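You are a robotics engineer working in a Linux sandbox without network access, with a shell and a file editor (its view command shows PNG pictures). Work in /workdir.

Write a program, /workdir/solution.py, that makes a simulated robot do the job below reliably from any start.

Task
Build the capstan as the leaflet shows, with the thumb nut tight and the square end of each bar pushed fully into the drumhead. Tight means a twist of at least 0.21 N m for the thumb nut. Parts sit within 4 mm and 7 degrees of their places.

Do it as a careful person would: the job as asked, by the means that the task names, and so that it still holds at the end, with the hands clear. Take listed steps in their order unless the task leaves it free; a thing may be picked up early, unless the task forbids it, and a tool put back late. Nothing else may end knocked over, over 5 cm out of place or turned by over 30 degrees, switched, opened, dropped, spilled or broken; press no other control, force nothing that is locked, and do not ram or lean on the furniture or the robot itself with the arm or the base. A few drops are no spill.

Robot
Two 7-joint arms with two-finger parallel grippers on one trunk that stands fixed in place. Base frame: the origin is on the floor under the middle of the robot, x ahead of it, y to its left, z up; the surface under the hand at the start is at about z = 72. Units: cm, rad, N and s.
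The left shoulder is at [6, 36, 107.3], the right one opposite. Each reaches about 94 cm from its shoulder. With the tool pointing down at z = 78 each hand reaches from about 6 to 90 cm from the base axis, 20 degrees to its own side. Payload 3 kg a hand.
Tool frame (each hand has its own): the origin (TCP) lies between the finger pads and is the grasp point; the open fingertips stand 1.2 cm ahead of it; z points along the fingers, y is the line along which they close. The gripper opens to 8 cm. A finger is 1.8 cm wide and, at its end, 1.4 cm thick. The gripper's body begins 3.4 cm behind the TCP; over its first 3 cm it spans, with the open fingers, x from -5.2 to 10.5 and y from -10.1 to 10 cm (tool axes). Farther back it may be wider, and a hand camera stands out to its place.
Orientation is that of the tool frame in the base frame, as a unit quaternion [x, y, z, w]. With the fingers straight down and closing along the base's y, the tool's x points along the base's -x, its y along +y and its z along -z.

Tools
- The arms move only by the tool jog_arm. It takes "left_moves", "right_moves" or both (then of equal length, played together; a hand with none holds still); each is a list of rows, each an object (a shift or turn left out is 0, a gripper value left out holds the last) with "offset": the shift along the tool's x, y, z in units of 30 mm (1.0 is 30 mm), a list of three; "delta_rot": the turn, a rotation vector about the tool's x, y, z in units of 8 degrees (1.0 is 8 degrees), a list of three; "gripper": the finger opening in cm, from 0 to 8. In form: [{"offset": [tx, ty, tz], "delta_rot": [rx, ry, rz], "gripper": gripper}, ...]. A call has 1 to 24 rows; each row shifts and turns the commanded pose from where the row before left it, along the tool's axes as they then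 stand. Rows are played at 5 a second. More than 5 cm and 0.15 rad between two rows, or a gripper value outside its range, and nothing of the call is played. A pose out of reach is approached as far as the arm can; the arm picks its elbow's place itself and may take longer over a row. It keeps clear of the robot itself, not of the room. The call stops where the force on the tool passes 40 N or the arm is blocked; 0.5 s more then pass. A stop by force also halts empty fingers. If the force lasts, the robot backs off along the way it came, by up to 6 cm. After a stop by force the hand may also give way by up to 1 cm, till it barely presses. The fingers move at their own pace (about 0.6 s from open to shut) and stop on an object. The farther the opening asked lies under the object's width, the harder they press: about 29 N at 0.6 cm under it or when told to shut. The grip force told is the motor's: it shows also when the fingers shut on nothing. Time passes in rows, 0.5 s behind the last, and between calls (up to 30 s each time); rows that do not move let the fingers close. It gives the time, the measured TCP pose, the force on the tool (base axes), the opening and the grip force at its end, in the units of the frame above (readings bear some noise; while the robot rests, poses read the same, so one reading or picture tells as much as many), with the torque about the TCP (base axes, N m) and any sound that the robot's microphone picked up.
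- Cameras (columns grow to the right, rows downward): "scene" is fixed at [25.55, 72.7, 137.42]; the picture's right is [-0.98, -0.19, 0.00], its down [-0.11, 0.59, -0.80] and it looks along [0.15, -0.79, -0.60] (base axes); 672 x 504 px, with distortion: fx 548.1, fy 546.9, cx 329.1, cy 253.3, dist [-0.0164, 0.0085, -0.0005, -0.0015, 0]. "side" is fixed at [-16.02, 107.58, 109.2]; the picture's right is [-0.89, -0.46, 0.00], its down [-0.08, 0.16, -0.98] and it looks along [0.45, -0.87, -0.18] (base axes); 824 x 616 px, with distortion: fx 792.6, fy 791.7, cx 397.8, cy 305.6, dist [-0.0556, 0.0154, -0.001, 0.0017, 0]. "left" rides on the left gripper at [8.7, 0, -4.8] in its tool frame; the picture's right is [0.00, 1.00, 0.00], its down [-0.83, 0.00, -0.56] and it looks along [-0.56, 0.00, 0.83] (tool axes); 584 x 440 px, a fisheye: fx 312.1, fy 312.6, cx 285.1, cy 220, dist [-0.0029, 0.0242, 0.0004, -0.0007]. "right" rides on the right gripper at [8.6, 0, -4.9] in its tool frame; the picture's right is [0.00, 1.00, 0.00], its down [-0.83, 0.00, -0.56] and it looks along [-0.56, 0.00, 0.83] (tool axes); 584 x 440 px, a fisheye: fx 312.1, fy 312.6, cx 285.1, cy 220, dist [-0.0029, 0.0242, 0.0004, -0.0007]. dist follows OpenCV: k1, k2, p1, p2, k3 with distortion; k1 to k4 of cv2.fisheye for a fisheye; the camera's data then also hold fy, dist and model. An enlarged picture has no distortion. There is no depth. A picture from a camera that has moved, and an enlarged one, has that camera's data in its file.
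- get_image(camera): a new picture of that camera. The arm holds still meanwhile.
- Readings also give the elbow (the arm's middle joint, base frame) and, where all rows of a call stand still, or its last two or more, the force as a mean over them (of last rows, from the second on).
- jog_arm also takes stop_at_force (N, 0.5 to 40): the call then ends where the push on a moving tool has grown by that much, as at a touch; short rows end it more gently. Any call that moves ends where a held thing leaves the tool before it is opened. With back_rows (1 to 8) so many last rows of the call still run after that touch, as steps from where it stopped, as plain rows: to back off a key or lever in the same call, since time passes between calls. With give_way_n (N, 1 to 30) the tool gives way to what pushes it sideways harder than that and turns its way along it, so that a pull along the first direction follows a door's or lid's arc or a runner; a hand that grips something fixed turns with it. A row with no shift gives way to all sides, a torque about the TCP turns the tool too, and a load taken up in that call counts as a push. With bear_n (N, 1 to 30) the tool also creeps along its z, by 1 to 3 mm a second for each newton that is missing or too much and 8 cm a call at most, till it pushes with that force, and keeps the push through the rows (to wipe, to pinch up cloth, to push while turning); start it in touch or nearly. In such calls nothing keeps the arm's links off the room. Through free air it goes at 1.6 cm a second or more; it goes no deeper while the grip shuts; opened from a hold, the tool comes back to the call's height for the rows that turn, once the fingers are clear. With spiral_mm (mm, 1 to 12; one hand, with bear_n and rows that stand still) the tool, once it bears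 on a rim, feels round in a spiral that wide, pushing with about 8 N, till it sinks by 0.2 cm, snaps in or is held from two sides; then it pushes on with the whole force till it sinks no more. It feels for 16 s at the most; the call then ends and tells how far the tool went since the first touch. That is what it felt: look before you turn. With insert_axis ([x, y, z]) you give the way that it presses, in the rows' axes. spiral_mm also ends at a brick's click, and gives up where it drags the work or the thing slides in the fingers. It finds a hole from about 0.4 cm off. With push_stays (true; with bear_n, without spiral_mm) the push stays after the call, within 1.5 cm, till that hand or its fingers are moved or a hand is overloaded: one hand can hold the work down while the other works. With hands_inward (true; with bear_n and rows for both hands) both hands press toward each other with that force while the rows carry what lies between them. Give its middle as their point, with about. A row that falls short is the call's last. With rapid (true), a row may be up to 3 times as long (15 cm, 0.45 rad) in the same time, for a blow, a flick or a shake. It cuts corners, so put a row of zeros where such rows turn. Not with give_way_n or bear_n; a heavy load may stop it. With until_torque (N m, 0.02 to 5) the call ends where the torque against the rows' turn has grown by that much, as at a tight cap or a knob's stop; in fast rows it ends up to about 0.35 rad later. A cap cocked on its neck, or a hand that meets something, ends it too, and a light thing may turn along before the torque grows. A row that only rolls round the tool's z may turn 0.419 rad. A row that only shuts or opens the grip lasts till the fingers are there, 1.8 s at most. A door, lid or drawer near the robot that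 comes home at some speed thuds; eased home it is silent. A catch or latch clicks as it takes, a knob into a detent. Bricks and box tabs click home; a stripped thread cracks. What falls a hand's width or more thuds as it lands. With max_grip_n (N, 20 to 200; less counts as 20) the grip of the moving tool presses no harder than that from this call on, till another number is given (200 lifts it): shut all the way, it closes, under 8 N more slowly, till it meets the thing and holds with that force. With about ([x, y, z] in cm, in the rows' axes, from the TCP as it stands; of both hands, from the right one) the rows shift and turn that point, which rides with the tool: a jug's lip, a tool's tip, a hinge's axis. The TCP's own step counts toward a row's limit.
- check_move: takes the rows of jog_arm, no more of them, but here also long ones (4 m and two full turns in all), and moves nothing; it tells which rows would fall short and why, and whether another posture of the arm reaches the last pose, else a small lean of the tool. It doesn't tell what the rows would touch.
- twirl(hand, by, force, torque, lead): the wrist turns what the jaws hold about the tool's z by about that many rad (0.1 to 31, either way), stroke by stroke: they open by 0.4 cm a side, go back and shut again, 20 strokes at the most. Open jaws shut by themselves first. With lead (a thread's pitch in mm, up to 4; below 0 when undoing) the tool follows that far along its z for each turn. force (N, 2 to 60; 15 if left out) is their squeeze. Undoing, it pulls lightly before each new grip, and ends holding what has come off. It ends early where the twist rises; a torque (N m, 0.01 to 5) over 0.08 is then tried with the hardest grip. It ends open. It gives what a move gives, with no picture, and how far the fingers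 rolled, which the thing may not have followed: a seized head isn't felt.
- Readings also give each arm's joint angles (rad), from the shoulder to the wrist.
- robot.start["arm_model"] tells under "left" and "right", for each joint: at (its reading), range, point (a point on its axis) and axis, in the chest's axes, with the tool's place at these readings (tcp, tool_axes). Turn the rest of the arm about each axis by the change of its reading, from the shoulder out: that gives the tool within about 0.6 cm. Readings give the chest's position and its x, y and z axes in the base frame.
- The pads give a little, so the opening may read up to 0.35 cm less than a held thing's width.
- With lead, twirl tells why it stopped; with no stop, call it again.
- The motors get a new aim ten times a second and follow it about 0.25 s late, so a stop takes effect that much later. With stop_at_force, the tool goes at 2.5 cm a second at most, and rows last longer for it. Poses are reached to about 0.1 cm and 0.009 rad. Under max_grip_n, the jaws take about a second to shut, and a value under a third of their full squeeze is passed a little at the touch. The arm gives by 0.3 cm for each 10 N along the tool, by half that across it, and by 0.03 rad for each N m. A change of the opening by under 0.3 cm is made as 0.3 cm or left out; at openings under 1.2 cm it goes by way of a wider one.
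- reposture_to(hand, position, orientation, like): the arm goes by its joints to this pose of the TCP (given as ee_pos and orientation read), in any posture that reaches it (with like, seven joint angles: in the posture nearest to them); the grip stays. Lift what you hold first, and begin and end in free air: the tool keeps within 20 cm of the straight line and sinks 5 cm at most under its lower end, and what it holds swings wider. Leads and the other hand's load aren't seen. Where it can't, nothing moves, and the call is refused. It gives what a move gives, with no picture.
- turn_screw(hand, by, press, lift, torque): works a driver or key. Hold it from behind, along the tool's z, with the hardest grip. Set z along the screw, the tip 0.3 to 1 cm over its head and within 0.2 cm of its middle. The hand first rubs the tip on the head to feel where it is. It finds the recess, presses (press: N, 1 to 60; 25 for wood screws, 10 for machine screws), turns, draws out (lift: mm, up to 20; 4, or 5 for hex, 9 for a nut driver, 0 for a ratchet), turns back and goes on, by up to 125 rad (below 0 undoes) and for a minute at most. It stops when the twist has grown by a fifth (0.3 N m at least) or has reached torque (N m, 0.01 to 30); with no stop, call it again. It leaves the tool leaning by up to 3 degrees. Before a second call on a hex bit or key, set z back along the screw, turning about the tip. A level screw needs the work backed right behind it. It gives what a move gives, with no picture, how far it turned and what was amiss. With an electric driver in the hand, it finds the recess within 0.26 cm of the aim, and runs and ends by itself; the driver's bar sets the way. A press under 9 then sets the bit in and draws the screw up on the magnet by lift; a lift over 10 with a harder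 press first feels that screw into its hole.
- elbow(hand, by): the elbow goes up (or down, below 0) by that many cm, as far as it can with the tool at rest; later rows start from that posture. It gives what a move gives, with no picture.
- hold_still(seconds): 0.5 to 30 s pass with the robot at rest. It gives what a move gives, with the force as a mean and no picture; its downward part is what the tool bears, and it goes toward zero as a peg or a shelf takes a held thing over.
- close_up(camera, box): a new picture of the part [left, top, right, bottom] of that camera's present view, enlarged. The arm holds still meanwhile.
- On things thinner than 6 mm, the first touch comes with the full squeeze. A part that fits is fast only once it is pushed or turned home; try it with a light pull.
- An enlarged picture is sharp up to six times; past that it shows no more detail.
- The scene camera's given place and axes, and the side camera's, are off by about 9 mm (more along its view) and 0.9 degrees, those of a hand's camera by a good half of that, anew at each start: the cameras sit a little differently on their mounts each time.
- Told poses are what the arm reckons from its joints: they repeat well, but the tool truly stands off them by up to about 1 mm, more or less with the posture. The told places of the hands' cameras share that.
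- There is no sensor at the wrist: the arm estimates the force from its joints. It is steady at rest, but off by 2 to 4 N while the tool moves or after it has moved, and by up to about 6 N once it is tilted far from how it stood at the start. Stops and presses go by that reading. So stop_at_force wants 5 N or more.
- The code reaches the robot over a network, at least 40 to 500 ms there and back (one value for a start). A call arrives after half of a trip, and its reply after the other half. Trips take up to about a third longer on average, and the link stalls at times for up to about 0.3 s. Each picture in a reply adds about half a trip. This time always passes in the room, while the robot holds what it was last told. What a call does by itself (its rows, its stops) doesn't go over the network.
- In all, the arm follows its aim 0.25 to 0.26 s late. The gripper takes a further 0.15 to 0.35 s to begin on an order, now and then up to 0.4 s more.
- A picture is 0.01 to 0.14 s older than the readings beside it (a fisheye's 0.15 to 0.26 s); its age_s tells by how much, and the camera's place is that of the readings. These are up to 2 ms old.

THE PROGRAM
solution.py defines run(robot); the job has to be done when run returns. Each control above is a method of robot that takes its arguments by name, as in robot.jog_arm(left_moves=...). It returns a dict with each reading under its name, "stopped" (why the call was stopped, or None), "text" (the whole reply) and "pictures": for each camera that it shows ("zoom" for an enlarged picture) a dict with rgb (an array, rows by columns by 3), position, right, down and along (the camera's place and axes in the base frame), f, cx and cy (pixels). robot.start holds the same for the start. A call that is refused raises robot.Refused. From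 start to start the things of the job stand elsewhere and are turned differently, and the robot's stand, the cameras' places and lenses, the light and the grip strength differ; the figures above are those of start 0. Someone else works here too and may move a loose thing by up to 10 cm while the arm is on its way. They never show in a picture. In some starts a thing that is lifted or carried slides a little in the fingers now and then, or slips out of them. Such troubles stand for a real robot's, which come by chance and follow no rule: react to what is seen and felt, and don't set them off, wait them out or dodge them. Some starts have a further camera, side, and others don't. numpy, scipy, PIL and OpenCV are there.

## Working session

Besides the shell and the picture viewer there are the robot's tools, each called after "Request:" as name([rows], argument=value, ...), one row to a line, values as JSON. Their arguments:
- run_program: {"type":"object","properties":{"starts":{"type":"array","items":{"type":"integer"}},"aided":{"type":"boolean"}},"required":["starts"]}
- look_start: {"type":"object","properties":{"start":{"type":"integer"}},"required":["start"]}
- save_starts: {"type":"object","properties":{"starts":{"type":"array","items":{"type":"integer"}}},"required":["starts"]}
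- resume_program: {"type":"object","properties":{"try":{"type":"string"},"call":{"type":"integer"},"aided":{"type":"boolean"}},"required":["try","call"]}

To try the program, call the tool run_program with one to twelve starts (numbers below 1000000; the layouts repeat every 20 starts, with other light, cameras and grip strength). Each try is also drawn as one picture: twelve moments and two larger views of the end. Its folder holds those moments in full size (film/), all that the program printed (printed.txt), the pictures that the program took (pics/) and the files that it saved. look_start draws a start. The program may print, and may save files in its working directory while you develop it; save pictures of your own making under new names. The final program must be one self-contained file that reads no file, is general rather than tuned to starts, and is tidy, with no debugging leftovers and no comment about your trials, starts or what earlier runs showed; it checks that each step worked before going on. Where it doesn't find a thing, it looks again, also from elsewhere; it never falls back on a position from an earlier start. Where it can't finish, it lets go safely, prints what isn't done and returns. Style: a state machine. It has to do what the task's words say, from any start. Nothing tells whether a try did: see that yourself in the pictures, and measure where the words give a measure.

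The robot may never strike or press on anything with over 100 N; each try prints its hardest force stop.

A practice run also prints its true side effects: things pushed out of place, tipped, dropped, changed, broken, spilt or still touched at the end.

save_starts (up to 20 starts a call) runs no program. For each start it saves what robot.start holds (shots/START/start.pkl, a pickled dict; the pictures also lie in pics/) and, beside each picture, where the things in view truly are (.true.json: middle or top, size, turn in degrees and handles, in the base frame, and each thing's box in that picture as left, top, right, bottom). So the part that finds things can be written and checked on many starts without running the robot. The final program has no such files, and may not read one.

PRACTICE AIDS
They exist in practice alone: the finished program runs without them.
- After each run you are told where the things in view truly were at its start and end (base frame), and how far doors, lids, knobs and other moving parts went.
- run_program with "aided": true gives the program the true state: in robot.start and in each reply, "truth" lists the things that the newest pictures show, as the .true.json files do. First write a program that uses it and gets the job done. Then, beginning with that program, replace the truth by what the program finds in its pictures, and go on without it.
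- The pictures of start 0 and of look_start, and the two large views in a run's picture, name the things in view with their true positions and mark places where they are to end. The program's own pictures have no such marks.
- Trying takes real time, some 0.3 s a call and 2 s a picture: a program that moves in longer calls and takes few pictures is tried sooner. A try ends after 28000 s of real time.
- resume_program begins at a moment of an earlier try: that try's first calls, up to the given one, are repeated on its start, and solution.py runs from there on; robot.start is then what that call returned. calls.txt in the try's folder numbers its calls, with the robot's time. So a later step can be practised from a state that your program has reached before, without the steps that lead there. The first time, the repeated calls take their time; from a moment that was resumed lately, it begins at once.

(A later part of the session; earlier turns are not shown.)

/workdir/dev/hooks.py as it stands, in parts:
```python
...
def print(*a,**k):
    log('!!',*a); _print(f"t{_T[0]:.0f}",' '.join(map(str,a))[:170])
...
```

Request:
run_program(starts=[95,96,97,98,99,100,101,102,103,104,105,106])

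```text
start 95: the program ran to its end; ended at 946 s after 523 calls; force stops 0; side effects: none; picture: runs/060_start95/film.png
truly, at the start (base frame, cm): capstan whelp middle [70.5, 13.5, 75.8], turned -90.0 degrees; capstan whelp middle [70.5, 19.0, 75.8], turned -90.0 degrees; capstan whelp middle [64.5, 13.5, 75.8], turned -90.0 degrees; capstan whelp middle [64.5, 19.0, 75.8], turned -90.0 degrees; capstan whelp middle [58.5, 13.5, 75.8], turned -90.0 degrees; capstan whelp middle [58.5, 19.0, 75.8], turned -90.0 degrees; drumhead middle [48.1, 8.6, 74.5], turned -167.0 degrees; capstan bar middle [71.5, -29.0, 74.1], turned -90.0 degrees; capstan bar middle [67.3, -29.0, 74.1], turned -90.0 degrees; capstan bar middle [63.1, -29.0, 74.1], turned -90.0 degrees; capstan bar middle [58.9, -29.0, 74.1], turned -90.0 degrees; capstan bar middle [54.7, -29.0, 74.1], turned -90.0 degrees; capstan bar middle [50.5, -29.0, 74.1], turned -90.0 degrees; thumb nut middle [53.2, 27.3, 73.8], turned 121.0 degrees; capstan barrel middle [64.0, -5.0, 78.7], turned -90.0 degrees; capstan board middle [61.0, -5.0, 72.9], turned -90.0 degrees
truly, at the end (base frame, cm): capstan whelp middle [61.4, -6.4, 77.4], turned -151.0 degrees; capstan whelp middle [66.5, -6.5, 77.4], turned -30.0 degrees; capstan whelp middle [63.9, -7.9, 77.4], turned -90.0 degrees; capstan whelp middle [66.5, -3.5, 77.4], turned 29.0 degrees; capstan whelp middle [61.4, -3.5, 77.4], turned 150.0 degrees; capstan whelp middle [64.0, -2.1, 77.4], turned 90.0 degrees; drumhead middle [63.9, -5.0, 82.1], turned -150.0 degrees; capstan bar middle [57.7, -1.4, 81.6], turned 150.0 degrees; capstan bar middle [64.0, 2.2, 81.6], turned 90.0 degrees; capstan bar middle [63.9, -12.2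, 81.6], turned -90.0 degrees; capstan bar middle [70.2, -8.6, 81.6], turned -30.0 degrees; capstan bar middle [70.2, -1.4, 81.6], turned 30.0 degrees; capstan bar middle [57.7, -8.6, 81.6], turned -150.0 degrees; thumb nut middle [63.9, -5.0, 84.7], turned 78.0 degrees

start 96: the program ran to its end; ended at 1182 s after 533 calls; force stops 0; side effects: none; picture: runs/060_start96/film.png
truly, at the start (base frame, cm): capstan whelp middle [60.5, 23.5, 75.8], turned -90.0 degrees; capstan whelp middle [60.5, 29.0, 75.8], turned -90.0 degrees; capstan whelp middle [54.5, 23.5, 75.8], turned -90.0 degrees; capstan whelp middle [54.5, 29.0, 75.8], turned -90.0 degrees; capstan whelp middle [48.5, 23.5, 75.8], turned -90.0 degrees; capstan whelp middle [48.5, 29.0, 75.8], turned -90.0 degrees; drumhead middle [37.6, -0.1, 74.5], turned 52.0 degrees; capstan bar middle [61.5, -19.0, 74.1], turned -90.0 degrees; capstan bar middle [57.3, -19.0, 74.1], turned -90.0 degrees; capstan bar middle [53.1, -19.0, 74.1], turned -90.0 degrees; capstan bar middle [48.9, -19.0, 74.1], turned -90.0 degrees; capstan bar middle [44.7, -19.0, 74.1], turned -90.0 degrees; capstan bar middle [40.5, -19.0, 74.1], turned -90.0 degrees; thumb nut middle [42.9, 12.3, 73.8], turned -65.0 degrees; capstan barrel middle [54.0, 5.0, 78.7], turned -90.0 degrees; capstan board middle [51.0, 5.0, 72.9], turned -90.0 degrees
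truly, at the end (base frame, cm): capstan whelp middle [56.4, 3.5, 77.4], turned -30.0 degrees; capstan whelp middle [56.5, 6.5, 77.4], turned 31.0 degrees; capstan whelp middle [51.4, 3.5, 77.4], turned -150.0 degrees; capstan whelp middle [54.0, 2.1, 77.4], turned -90.0 degrees; capstan whelp middle [51.4, 6.4, 77.4], turned 150.0 degrees; capstan whelp middle [53.9, 7.9, 77.4], turned 90.0 degrees; drumhead middle [54.0, 5.0, 82.1], turned 30.0 degrees; capstan bar middle [60.2, 8.6, 81.6], turned 30.0 degrees; capstan bar middle [60.2, 1.4, 81.6], turned -30.0 degrees; capstan bar middle [54.0, -2.3, 81.6], turned -90.0 degrees; capstan bar middle [53.9, 12.2, 81.6], turned 90.0 degrees; capstan bar middle [47.7, 1.3, 81.6], turned -150.0 degrees; capstan bar middle [47.7, 8.6, 81.6], turned 150.0 degrees; thumb nut middle [53.9, 5.0, 84.7], turned -102.0 degrees

start 97: the program ran to its end; ended at 989 s after 505 calls; force stops 0; side effects: none; picture: runs/060_start97/film.png
truly, at the start (base frame, cm): capstan whelp middle [60.5, 23.5, 75.8], turned -90.0 degrees; capstan whelp middle [60.5, 29.0, 75.8], turned -90.0 degrees; capstan whelp middle [54.5, 23.5, 75.8], turned -90.0 degrees; capstan whelp middle [54.5, 29.0, 75.8], turned -90.0 degrees; capstan whelp middle [48.5, 23.5, 75.8], turned -90.0 degrees; capstan whelp middle [48.5, 29.0, 75.8], turned -90.0 degrees; drumhead middle [36.2, 20.2, 74.5], turned -145.0 degrees; capstan bar middle [61.5, -19.0, 74.1], turned -90.0 degrees; capstan bar middle [57.3, -19.0, 74.1], turned -90.0 degrees; capstan bar middle [53.1, -19.0, 74.1], turned -90.0 degrees; capstan bar middle [48.9, -19.0, 74.1], turned -90.0 degrees; capstan bar middle [44.7, -19.0, 74.1], turned -90.0 degrees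; capstan bar middle [40.5, -19.0, 74.1], turned -90.0 degrees; thumb nut middle [43.2, 4.2, 73.8], turned -149.0 degrees; capstan barrel middle [54.0, 5.0, 78.7], turned -90.0 degrees; capstan board middle [51.0, 5.0, 72.9], turned -90.0 degrees
truly, at the end (base frame, cm): capstan whelp middle [56.5, 6.5, 77.4], turned 30.0 degrees; capstan whelp middle [56.5, 3.5, 77.4], turned -30.0 degrees; capstan whelp middle [51.4, 6.5, 77.4], turned 150.0 degrees; capstan whelp middle [54.0, 7.9, 77.4], turned 90.0 degrees; capstan whelp middle [51.4, 3.6, 77.4], turned -150.0 degrees; capstan whelp middle [53.9, 2.1, 77.4], turned -90.0 degrees; drumhead middle [54.0, 5.0, 82.1], turned -150.0 degrees; capstan bar middle [54.0, 12.2, 81.6], turned 90.0 degrees; capstan bar middle [60.2, 1.4, 81.6], turned -30.0 degrees; capstan bar middle [54.0, -2.2, 81.6], turned -90.0 degrees; capstan bar middle [47.7, 1.4, 81.6], turned -150.0 degrees; capstan bar middle [60.2, 8.6, 81.6], turned 30.0 degrees; capstan bar middle [47.8, 8.6, 81.6], turned 150.0 degrees; thumb nut middle [54.0, 5.0, 84.7], turned 169.0 degrees

start 98: the program ran to its end; ended at 1379 s after 683 calls; force stops 0; side effects: none; picture: runs/060_start98/film.png
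truly, at the start (base frame, cm): capstan whelp middle [60.5, 18.5, 75.8], turned -90.0 degrees; capstan whelp middle [60.5, 24.0, 75.8], turned -90.0 degrees; capstan whelp middle [54.5, 18.5, 75.8], turned -90.0 degrees; capstan whelp middle [54.5, 24.0, 75.8], turned -90.0 degrees; capstan whelp middle [48.5, 18.5, 75.8], turned -90.0 degrees; capstan whelp middle [48.5, 24.0, 75.8], turned -90.0 degrees; drumhead middle [39.4, 23.3, 74.5], turned -80.0 degrees; capstan bar middle [61.5, -24.0, 74.1], turned -90.0 degrees; capstan bar middle [57.3, -24.0, 74.1], turned -90.0 degrees; capstan bar middle [53.1, -24.0, 74.1], turned -90.0 degrees; capstan bar middle [48.9, -24.0, 74.1], turned -90.0 degrees; capstan bar middle [44.7, -24.0, 74.1], turned -90.0 degrees; capstan bar middle [40.5, -24.0, 74.1], turned -90.0 degrees; thumb nut middle [44.3, 32.1, 73.8], turned -103.0 degrees; capstan barrel middle [54.0, 0.0, 78.7], turned -90.0 degrees; capstan board middle [51.0, 0.0, 72.9], turned -90.0 degrees
truly, at the end (base frame, cm): capstan whelp middle [56.5, 1.4, 77.4], turned 29.0 degrees; capstan whelp middle [54.0, -3.0, 77.4], turned -91.0 degrees; capstan whelp middle [51.5, -1.5, 77.4], turned -150.0 degrees; capstan whelp middle [54.0, 2.9, 77.4], turned 90.0 degrees; capstan whelp middle [51.5, 1.4, 77.4], turned 149.0 degrees; capstan whelp middle [56.5, -1.5, 77.4], turned -30.0 degrees; drumhead middle [54.0, -0.1, 82.1], turned -151.0 degrees; capstan bar middle [60.3, 3.4, 81.6], turned 29.0 degrees; capstan bar middle [47.7, -3.6, 81.6], turned -151.0 degrees; capstan bar middle [54.0, -7.3, 81.6], turned -90.0 degrees; capstan bar middle [60.2, -3.7, 81.6], turned -31.0 degrees; capstan bar middle [54.1, 7.1, 81.6], turned 89.0 degrees;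 capstan bar middle [47.8, 3.6, 81.6], turned 149.0 degrees; thumb nut middle [54.0, 0.0, 84.7], turned -162.0 degrees
SEAT_WHELP: the part has slipped out of the left hand
CARRY: the part has slipped out of the left hand

start 99: the program ran to its end; ended at 1017 s after 528 calls; force stops 0; side effects: none; picture: runs/060_start99/film.png
truly, at the start (base frame, cm): capstan whelp middle [75.5, 18.5, 75.8], turned -90.0 degrees; capstan whelp middle [75.5, 24.0, 75.8], turned -90.0 degrees; capstan whelp middle [69.5, 18.5, 75.8], turned -90.0 degrees; capstan whelp middle [69.5, 24.0, 75.8], turned -90.0 degrees; capstan whelp middle [63.5, 18.5, 75.8], turned -90.0 degrees; capstan whelp middle [63.5, 24.0, 75.8], turned -90.0 degrees; drumhead middle [48.5, -0.6, 74.4], turned -150.0 degrees; capstan bar middle [76.5, -24.0, 74.1], turned -90.0 degrees; capstan bar middle [72.3, -24.0, 74.1], turned -90.0 degrees; capstan bar middle [68.1, -24.0, 74.1], turned -90.0 degrees; capstan bar middle [63.9, -24.0, 74.1], turned -90.0 degrees; capstan bar middle [59.7, -24.0, 74.1], turned -90.0 degrees; capstan bar middle [55.5, -24.0, 74.1], turned -90.0 degrees; thumb nut middle [47.9, 21.9, 72.9], turned 153.0 degrees; capstan barrel middle [69.0, 0.0, 78.7], turned -90.0 degrees; capstan board middle [66.0, 0.0, 72.9], turned -90.0 degrees
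truly, at the end (base frame, cm): capstan whelp middle [71.5, 1.5, 77.4], turned 30.0 degrees; capstan whelp middle [68.9, 2.9, 77.4], turned 90.0 degrees; capstan whelp middle [66.4, -1.5, 77.4], turned -150.0 degrees; capstan whelp middle [69.0, -2.9, 77.4], turned -90.0 degrees; capstan whelp middle [71.5, -1.5, 77.4], turned -30.0 degrees; capstan whelp middle [66.4, 1.5, 77.4], turned 150.0 degrees; drumhead middle [69.0, 0.0, 82.1], turned -150.0 degrees; capstan bar middle [62.7, 3.6, 81.6], turned 150.0 degrees; capstan bar middle [62.8, -3.6, 81.6], turned -149.0 degrees; capstan bar middle [75.2, -3.5, 81.6], turned -30.0 degrees; capstan bar middle [69.1, -7.2, 81.6], turned -89.0 degrees; capstan bar middle [68.9, 7.2, 81.6], turned 90.0 degrees; capstan bar middle [75.2, 3.7, 81.6], turned 30.0 degrees; thumb nut middle [68.9, 0.0, 84.7], turned 110.0 degrees

start 100: the program ran to its end; ended at 1308 s after 654 calls; force stops 0; side effects: none; picture: runs/060_start100/film.png
truly, at the start (base frame, cm): capstan whelp middle [55.5, 18.5, 75.8], turned -90.0 degrees; capstan whelp middle [55.5, 24.0, 75.8], turned -90.0 degrees; capstan whelp middle [49.5, 18.5, 75.8], turned -90.0 degrees; capstan whelp middle [49.5, 24.0, 75.8], turned -90.0 degrees; capstan whelp middle [43.5, 18.5, 75.8], turned -90.0 degrees; capstan whelp middle [43.5, 24.0, 75.8], turned -90.0 degrees; drumhead middle [31.8, 3.1, 74.5], turned 87.0 degrees; capstan bar middle [56.5, -24.0, 74.1], turned -90.0 degrees; capstan bar middle [52.3, -24.0, 74.1], turned -90.0 degrees; capstan bar middle [48.1, -24.0, 74.1], turned -90.0 degrees; capstan bar middle [43.9, -24.0, 74.1], turned -90.0 degrees; capstan bar middle [39.7, -24.0, 74.1], turned -90.0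 degrees; capstan bar middle [35.5, -24.0, 74.1], turned -90.0 degrees; thumb nut middle [39.1, 31.1, 73.8], turned -21.0 degrees; capstan barrel middle [49.0, 0.0, 78.7], turned -90.0 degrees; capstan board middle [46.0, 0.0, 72.9], turned -90.0 degrees
truly, at the end (base frame, cm): capstan whelp middle [46.5, -1.4, 77.4], turned -150.0 degrees; capstan whelp middle [51.5, 1.5, 77.4], turned 30.0 degrees; capstan whelp middle [46.5, 1.5, 77.4], turned 150.0 degrees; capstan whelp middle [51.5, -1.4, 77.4], turned -30.0 degrees; capstan whelp middle [49.0, -2.9, 77.4], turned -90.0 degrees; capstan whelp middle [49.0, 2.9, 77.4], turned 90.0 degrees; drumhead middle [49.0, 0.0, 82.1], turned 90.0 degrees; capstan bar middle [55.2, -3.6, 81.6], turned -30.0 degrees; capstan bar middle [49.0, 7.3, 81.6], turned 90.0 degrees; capstan bar middle [55.2, 3.6, 81.6], turned 30.0 degrees; capstan bar middle [49.0, -7.2, 81.6], turned -90.0 degrees; capstan bar middle [42.7, -3.6, 81.6], turned -150.0 degrees; capstan bar middle [42.7, 3.6, 81.6], turned 150.0 degrees; thumb nut middle [49.0, 0.0, 84.7], turned 109.0 degrees
CARRY: the part has slipped out of the left hand
CARRY: the part has slipped out of the right hand

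start 101: the program ran to its end; ended at 1189 s after 544 calls; force stops 0; side effects: none; picture: runs/060_start101/film.png
truly, at the start (base frame, cm): capstan whelp middle [65.5, 23.5, 75.8], turned -90.0 degrees; capstan whelp middle [65.5, 29.0, 75.8], turned -90.0 degrees; capstan whelp middle [59.5, 23.5, 75.8], turned -90.0 degrees; capstan whelp middle [59.5, 29.0, 75.8], turned -90.0 degrees; capstan whelp middle [53.5, 23.5, 75.8], turned -90.0 degrees; capstan whelp middle [53.5, 29.0, 75.8], turned -90.0 degrees; drumhead middle [43.9, 13.9, 74.5], turned 53.0 degrees; capstan bar middle [66.5, -19.0, 74.1], turned -90.0 degrees; capstan bar middle [62.3, -19.0, 74.1], turned -90.0 degrees; capstan bar middle [58.1, -19.0, 74.1], turned -90.0 degrees; capstan bar middle [53.9, -19.0, 74.1], turned -90.0 degrees; capstan bar middle [49.7, -19.0, 74.1], turned -90.0 degrees; capstan bar middle [45.5, -19.0, 74.1], turned -90.0 degrees; thumb nut middle [53.3, 15.0, 73.8], turned -27.0 degrees; capstan barrel middle [59.0, 5.0, 78.7], turned -90.0 degrees; capstan board middle [56.0, 5.0, 72.9], turned -90.0 degrees
truly, at the end (base frame, cm): capstan whelp middle [61.4, 3.5, 77.4], turned -31.0 degrees; capstan whelp middle [58.9, 2.0, 77.4], turned -90.0 degrees; capstan whelp middle [58.9, 7.8, 77.4], turned 90.0 degrees; capstan whelp middle [61.4, 6.4, 77.4], turned 30.0 degrees; capstan whelp middle [56.4, 3.5, 77.4], turned -151.0 degrees; capstan whelp middle [56.4, 6.4, 77.4], turned 150.0 degrees; drumhead middle [58.9, 4.9, 82.1], turned 29.0 degrees; capstan bar middle [59.0, 12.1, 81.6], turned 89.0 degrees; capstan bar middle [52.6, 1.4, 81.6], turned -151.0 degrees; capstan bar middle [65.2, 8.4, 81.6], turned 29.0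 degrees; capstan bar middle [65.1, 1.2, 81.6], turned -31.0 degrees; capstan bar middle [52.7, 8.6, 81.6], turned 149.0 degrees; capstan bar middle [58.8, -2.3, 81.6], turned -91.0 degrees; thumb nut middle [58.9, 4.9, 84.7], turned -14.0 degrees

start 102: the program ran to its end; ended at 923 s after 518 calls; force stops 0; side effects: none; picture: runs/060_start102/film.png
truly, at the start (base frame, cm): capstan whelp middle [70.5, 18.5, 75.8], turned -90.0 degrees; capstan whelp middle [70.5, 24.0, 75.8], turned -90.0 degrees; capstan whelp middle [64.5, 18.5, 75.8], turned -90.0 degrees; capstan whelp middle [64.5, 24.0, 75.8], turned -90.0 degrees; capstan whelp middle [58.5, 18.5, 75.8], turned -90.0 degrees; capstan whelp middle [58.5, 24.0, 75.8], turned -90.0 degrees; drumhead middle [51.0, 22.5, 74.5], turned -90.0 degrees; capstan bar middle [71.5, -24.0, 74.1], turned -90.0 degrees; capstan bar middle [67.3, -24.0, 74.1], turned -90.0 degrees; capstan bar middle [63.1, -24.0, 74.1], turned -90.0 degrees; capstan bar middle [58.9, -24.0, 74.1], turned -90.0 degrees; capstan bar middle [54.7, -24.0, 74.1], turned -90.0 degrees; capstan bar middle [50.5, -24.0, 74.1], turned -90.0 degrees; thumb nut middle [62.5, 37.7, 72.9], turned 112.0 degrees; capstan barrel middle [64.0, 0.0, 78.7], turned -90.0 degrees; capstan board middle [61.0, 0.0, 72.9], turned -90.0 degrees
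truly, at the end (base frame, cm): capstan whelp middle [66.4, -1.4, 77.4], turned -30.0 degrees; capstan whelp middle [66.4, 1.5, 77.4], turned 30.0 degrees; capstan whelp middle [61.4, 1.5, 77.4], turned 150.0 degrees; capstan whelp middle [63.9, -2.9, 77.4], turned -90.0 degrees; capstan whelp middle [61.4, -1.4, 77.4], turned -150.0 degrees; capstan whelp middle [64.0, 3.0, 77.4], turned 90.0 degrees; drumhead middle [64.0, 0.1, 82.1], turned -90.0 degrees; capstan bar middle [70.2, -3.5, 81.6], turned -30.0 degrees; capstan bar middle [63.9, -7.1, 81.6], turned -90.0 degrees; capstan bar middle [70.2, 3.6, 81.6], turned 30.0 degrees; capstan bar middle [57.7, -3.5, 81.6], turned -150.0 degrees; capstan bar middle [57.7, 3.7, 81.6], turned 150.0 degrees; capstan bar middle [63.9, 7.3, 81.6], turned 91.0 degrees; thumb nut middle [63.9, 0.1, 84.7], turned 48.0 degrees

start 103: the program ran to its end; ended at 991 s after 528 calls; force stops 0; side effects: none; picture: runs/060_start103/film.png
truly, at the start (base frame, cm): capstan whelp middle [60.5, 23.5, 75.8], turned -90.0 degrees; capstan whelp middle [60.5, 29.0, 75.8], turned -90.0 degrees; capstan whelp middle [54.5, 23.5, 75.8], turned -90.0 degrees; capstan whelp middle [54.5, 29.0, 75.8], turned -90.0 degrees; capstan whelp middle [48.5, 23.5, 75.8], turned -90.0 degrees; capstan whelp middle [48.5, 29.0, 75.8], turned -90.0 degrees; drumhead middle [35.8, 27.2, 74.5], turned 41.0 degrees; capstan bar middle [61.5, -19.0, 74.1], turned -90.0 degrees; capstan bar middle [57.3, -19.0, 74.1], turned -90.0 degrees; capstan bar middle [53.1, -19.0, 74.1], turned -90.0 degrees; capstan bar middle [48.9, -19.0, 74.1], turned -90.0 degrees; capstan bar middle [44.7, -19.0, 74.1], turned -90.0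 degrees; capstan bar middle [40.5, -19.0, 74.1], turned -90.0 degrees; thumb nut middle [42.7, 17.5, 73.8], turned 128.0 degrees; capstan leaflet middle [79.3, 4.8, 85.3], turned -91.0 degrees; capstan barrel middle [54.0, 5.0, 78.7], turned -90.0 degrees
truly, at the end (base frame, cm): capstan whelp middle [51.4, 6.5, 77.4], turned 150.0 degrees; capstan whelp middle [53.9, 2.2, 77.4], turned -90.0 degrees; capstan whelp middle [51.4, 3.6, 77.4], turned -150.0 degrees; capstan whelp middle [56.4, 3.6, 77.4], turned -30.0 degrees; capstan whelp middle [53.9, 8.0, 77.4], turned 90.0 degrees; capstan whelp middle [56.5, 6.6, 77.4], turned 30.0 degrees; drumhead middle [53.9, 5.1, 82.1], turned 30.0 degrees; capstan bar middle [60.1, 1.5, 81.6], turned -30.0 degrees; capstan bar middle [53.9, -2.1, 81.6], turned -90.0 degrees; capstan bar middle [60.1, 8.7, 81.6], turned 31.0 degrees; capstan bar middle [47.7, 8.7, 81.6], turned 150.0 degrees; capstan bar middle [47.6, 1.5, 81.6], turned -150.0 degrees; capstan bar middle [53.9, 12.3, 81.6], turned 90.0 degrees; thumb nut middle [53.9, 5.1, 84.7], turned 107.0 degrees
GRASP: the drumhead is no longer where it was

start 104: the program ran to its end; ended at 1025 s after 541 calls; force stops 0; side effects: none; picture: runs/060_start104/film.png
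truly, at the start (base frame, cm): capstan whelp middle [55.5, 18.5, 75.8], turned -90.0 degrees; capstan whelp middle [55.5, 24.0, 75.8], turned -90.0 degrees; capstan whelp middle [49.5, 18.5, 75.8], turned -90.0 degrees; capstan whelp middle [49.5, 24.0, 75.8], turned -90.0 degrees; capstan whelp middle [43.5, 18.5, 75.8], turned -90.0 degrees; capstan whelp middle [43.5, 24.0, 75.8], turned -90.0 degrees; drumhead middle [28.9, 3.1, 74.5], turned -72.0 degrees; capstan bar middle [56.5, -24.0, 74.1], turned -90.0 degrees; capstan bar middle [52.3, -24.0, 74.1], turned -90.0 degrees; capstan bar middle [48.1, -24.0, 74.1], turned -90.0 degrees; capstan bar middle [43.9, -24.0, 74.1], turned -90.0 degrees; capstan bar middle [39.7, -24.0, 74.1], turned -90.0 degrees; capstan bar middle [35.5, -24.0, 74.1], turned -90.0 degrees; thumb nut middle [42.4, 10.5, 73.8], turned 167.0 degrees; capstan leaflet middle [75.6, -8.2, 85.3], turned -90.0 degrees; capstan barrel middle [49.0, 0.0, 78.7], turned -90.0 degrees
truly, at the end (base frame, cm): capstan whelp middle [49.0, 2.9, 77.4], turned 90.0 degrees; capstan whelp middle [51.5, 1.5, 77.4], turned 30.0 degrees; capstan whelp middle [46.5, -1.4, 77.4], turned -150.0 degrees; capstan whelp middle [51.5, -1.5, 77.4], turned -31.0 degrees; capstan whelp middle [46.5, 1.5, 77.4], turned 150.0 degrees; capstan whelp middle [49.0, -2.9, 77.4], turned -90.0 degrees; drumhead middle [49.0, 0.0, 82.1], turned -91.0 degrees; capstan bar middle [42.8, 3.7, 81.6], turned 149.0 degrees; capstan bar middle [48.9, -7.2, 81.6], turned -91.0 degrees; capstan bar middle [49.1, 7.2, 81.6], turned 89.0 degrees; capstan bar middle [42.7, -3.5, 81.6], turned -151.0 degrees; capstan bar middle [55.3, 3.5, 81.6], turned 29.0 degrees; capstan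 bar middle [55.2, -3.7, 81.6], turned -30.0 degrees; thumb nut middle [49.0, 0.0, 84.7], turned 170.0 degrees

start 105: the program ran to its end; ended at 1120 s after 573 calls; force stops 0; side effects: none; picture: runs/060_start105/film.png
truly, at the start (base frame, cm): capstan whelp middle [65.5, 28.5, 75.8], turned -90.0 degrees; capstan whelp middle [65.5, 34.0, 75.8], turned -90.0 degrees; capstan whelp middle [59.5, 28.5, 75.8], turned -90.0 degrees; capstan whelp middle [59.5, 34.0, 75.8], turned -90.0 degrees; capstan whelp middle [53.5, 28.5, 75.8], turned -90.0 degrees; capstan whelp middle [53.5, 34.0, 75.8], turned -90.0 degrees; drumhead middle [46.4, 11.0, 74.5], turned -86.0 degrees; capstan bar middle [66.5, -14.0, 74.1], turned -90.0 degrees; capstan bar middle [62.3, -14.0, 74.1], turned -90.0 degrees; capstan bar middle [58.1, -14.0, 74.1], turned -90.0 degrees; capstan bar middle [53.9, -14.0, 74.1], turned -90.0 degrees; capstan bar middle [49.7, -14.0, 74.1], turned -90.0 degrees; capstan bar middle [45.5, -14.0, 74.1], turned -90.0 degrees; thumb nut middle [38.3, 21.8, 73.2], turned -85.0 degrees; capstan barrel middle [59.0, 10.0, 78.7], turned -90.0 degrees; capstan board middle [56.0, 10.0, 72.9], turned -90.0 degrees
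truly, at the end (base frame, cm): capstan whelp middle [59.1, 7.1, 77.4], turned -90.0 degrees; capstan whelp middle [61.5, 8.5, 77.4], turned -30.0 degrees; capstan whelp middle [61.6, 11.4, 77.4], turned 30.0 degrees; capstan whelp middle [56.6, 11.4, 77.4], turned 150.0 degrees; capstan whelp middle [56.6, 8.5, 77.4], turned -150.0 degrees; capstan whelp middle [59.1, 12.9, 77.4], turned 90.0 degrees; drumhead middle [59.1, 10.0, 82.1], turned -90.0 degrees; capstan bar middle [52.8, 6.4, 81.6], turned -150.0 degrees; capstan bar middle [52.9, 13.6, 81.6], turned 150.0 degrees; capstan bar middle [59.1, 2.8, 81.6], turned -90.0 degrees; capstan bar middle [59.1, 17.2, 81.6], turned 90.0 degrees; capstan bar middle [65.3, 13.6, 81.6], turned 30.0 degrees; capstan bar middle [65.3, 6.4, 81.6], turned -30.0 degrees; thumb nut middle [59.1, 10.0, 84.7], turned 16.0 degrees
GRASP: the drumhead is no longer where it was
GRASP: the thumb nut is no longer where it was

start 106: the program ran to its end; ended at 989 s after 502 calls; force stops 0; side effects: none; picture: runs/060_start106/film.png
truly, at the start (base frame, cm): capstan whelp middle [70.5, 23.5, 75.8], turned -90.0 degrees; capstan whelp middle [70.5, 29.0, 75.8], turned -90.0 degrees; capstan whelp middle [64.5, 23.5, 75.8], turned -90.0 degrees; capstan whelp middle [64.5, 29.0, 75.8], turned -90.0 degrees; capstan whelp middle [58.5, 23.5, 75.8], turned -90.0 degrees; capstan whelp middle [58.5, 29.0, 75.8], turned -90.0 degrees; drumhead middle [49.7, 18.2, 74.5], turned 158.0 degrees; capstan bar middle [71.5, -19.0, 74.1], turned -90.0 degrees; capstan bar middle [67.3, -19.0, 74.1], turned -90.0 degrees; capstan bar middle [63.1, -19.0, 74.1], turned -90.0 degrees; capstan bar middle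 [58.9, -19.0, 74.1], turned -90.0 degrees; capstan bar middle [54.7, -19.0, 74.1], turned -90.0 degrees; capstan bar middle [50.5, -19.0, 74.1], turned -90.0 degrees; thumb nut middle [43.0, 33.5, 72.9], turned 50.0 degrees; capstan barrel middle [64.0, 5.0, 78.7], turned -90.0 degrees; capstan board middle [61.0, 5.0, 72.9], turned -90.0 degrees
truly, at the end (base frame, cm): capstan whelp middle [66.5, 6.5, 77.4], turned 30.0 degrees; capstan whelp middle [66.5, 3.6, 77.4], turned -30.0 degrees; capstan whelp middle [61.5, 6.4, 77.4], turned 150.0 degrees; capstan whelp middle [61.5, 3.5, 77.4], turned -150.0 degrees; capstan whelp middle [64.0, 2.1, 77.4], turned -90.0 degrees; capstan whelp middle [64.0, 7.9, 77.4], turned 90.0 degrees; drumhead middle [64.0, 5.0, 82.1], turned 150.0 degrees; capstan bar middle [57.7, 8.6, 81.6], turned 150.0 degrees; capstan bar middle [57.7, 1.4, 81.6], turned -150.0 degrees; capstan bar middle [64.0, -2.2, 81.6], turned -90.0 degrees; capstan bar middle [70.2, 1.4, 81.6], turned -30.0 degrees; capstan bar middle [63.9, 12.2, 81.6], turned 90.0 degrees; capstan bar middle [70.2, 8.6, 81.6], turned 30.0 degrees; thumb nut middle [64.0, 5.0, 84.7], turned 17.0 degrees
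```

```bash
cd /workdir; ls runs/060_start98 runs/060_start98/film; python3 - <<'EOF'
import cv2,glob,numpy as np
im=cv2.imread('/workdir/runs/060_start98/film.png'); print(im.shape)
EOF
cat runs/060_start*/printed.txt
```

```text
runs/060_start98:
calls.txt
film
film.png
pics
printed.txt
solution.py

runs/060_start98/film:
00_0s.png
01_48s.png
02_91s.png
03_146s.png
04_208s.png
05_325s.png
06_460s.png
07_672s.png
08_788s.png
09_971s.png
10_1140s.png
11_1379s.png
(1000, 1280, 3)
CARRY: the part has slipped out of the left hand
CARRY: the part has slipped out of the right hand
GRASP: the drumhead is no longer where it was
GRASP: the drumhead is no longer where it was
GRASP: the thumb nut is no longer where it was
SEAT_WHELP: the part has slipped out of the left hand
CARRY: the part has slipped out of the left hand
```

View /workdir/runs/060_start98/film.png

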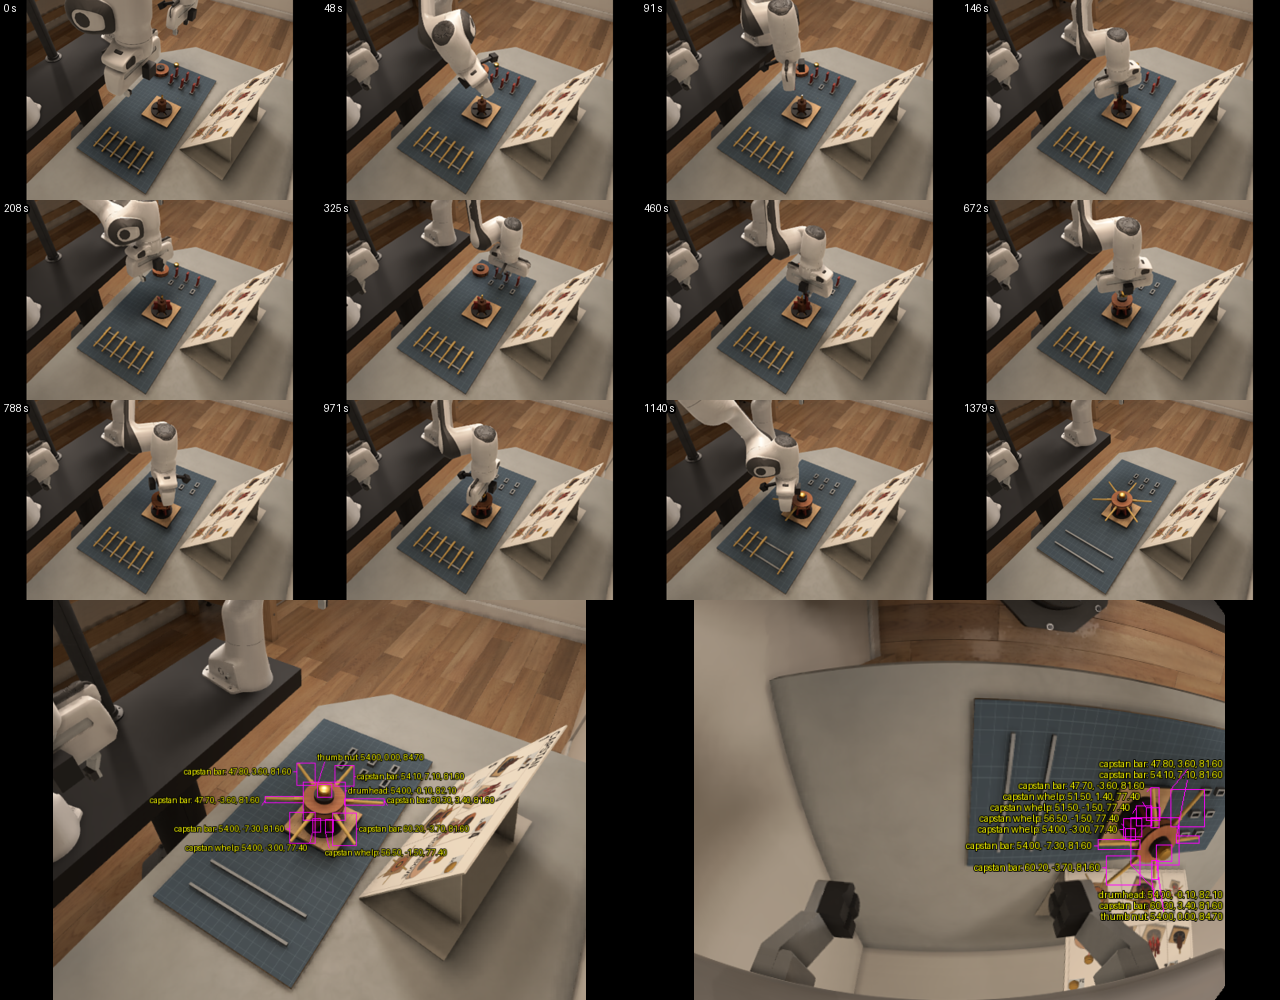

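```bash
cd /workdir; python3 - <<'EOF'
import cv2,glob,numpy as np
ims=[]
for s in range(95,107):
    f=sorted(glob.glob(f'/workdir/runs/060_start{s}/film/*.png'))[-1]
    im=cv2.imread(f); im=cv2.resize(im,(400,300),interpolation=cv2.INTER_AREA); cv2.putText(im,str(s),(5,25),0,0.8,(255,255,255),2); ims.append(im)
cv2.imwrite('/workdir/m1.png',np.vstack([np.hstack(ims[i:i+4]) for i in range(0,12,4)]))
EOF
md5sum solution.py runs/060_start98/solution.py; grep -c "" solution.py; grep -n -i "start [0-9]\|trial\|debug\|hook" solution.py
```

```text
7ce7421628be3b73ab101ad4bf27739c  solution.py
7ce7421628be3b73ab101ad4bf27739c  runs/060_start98/solution.py
2142
380:        def misses(trial):
381:            arrange(trial)
1597:TRIAL_TORQUE, FIRM_TORQUE, NUT_PITCH = 0.24, 0.4, 0.125
1984:                self.wrench(30, TRIAL_TORQUE)
1985:                if all(self.wrench(30, TRIAL_TORQUE) < 5 for _ in range(3)):
```

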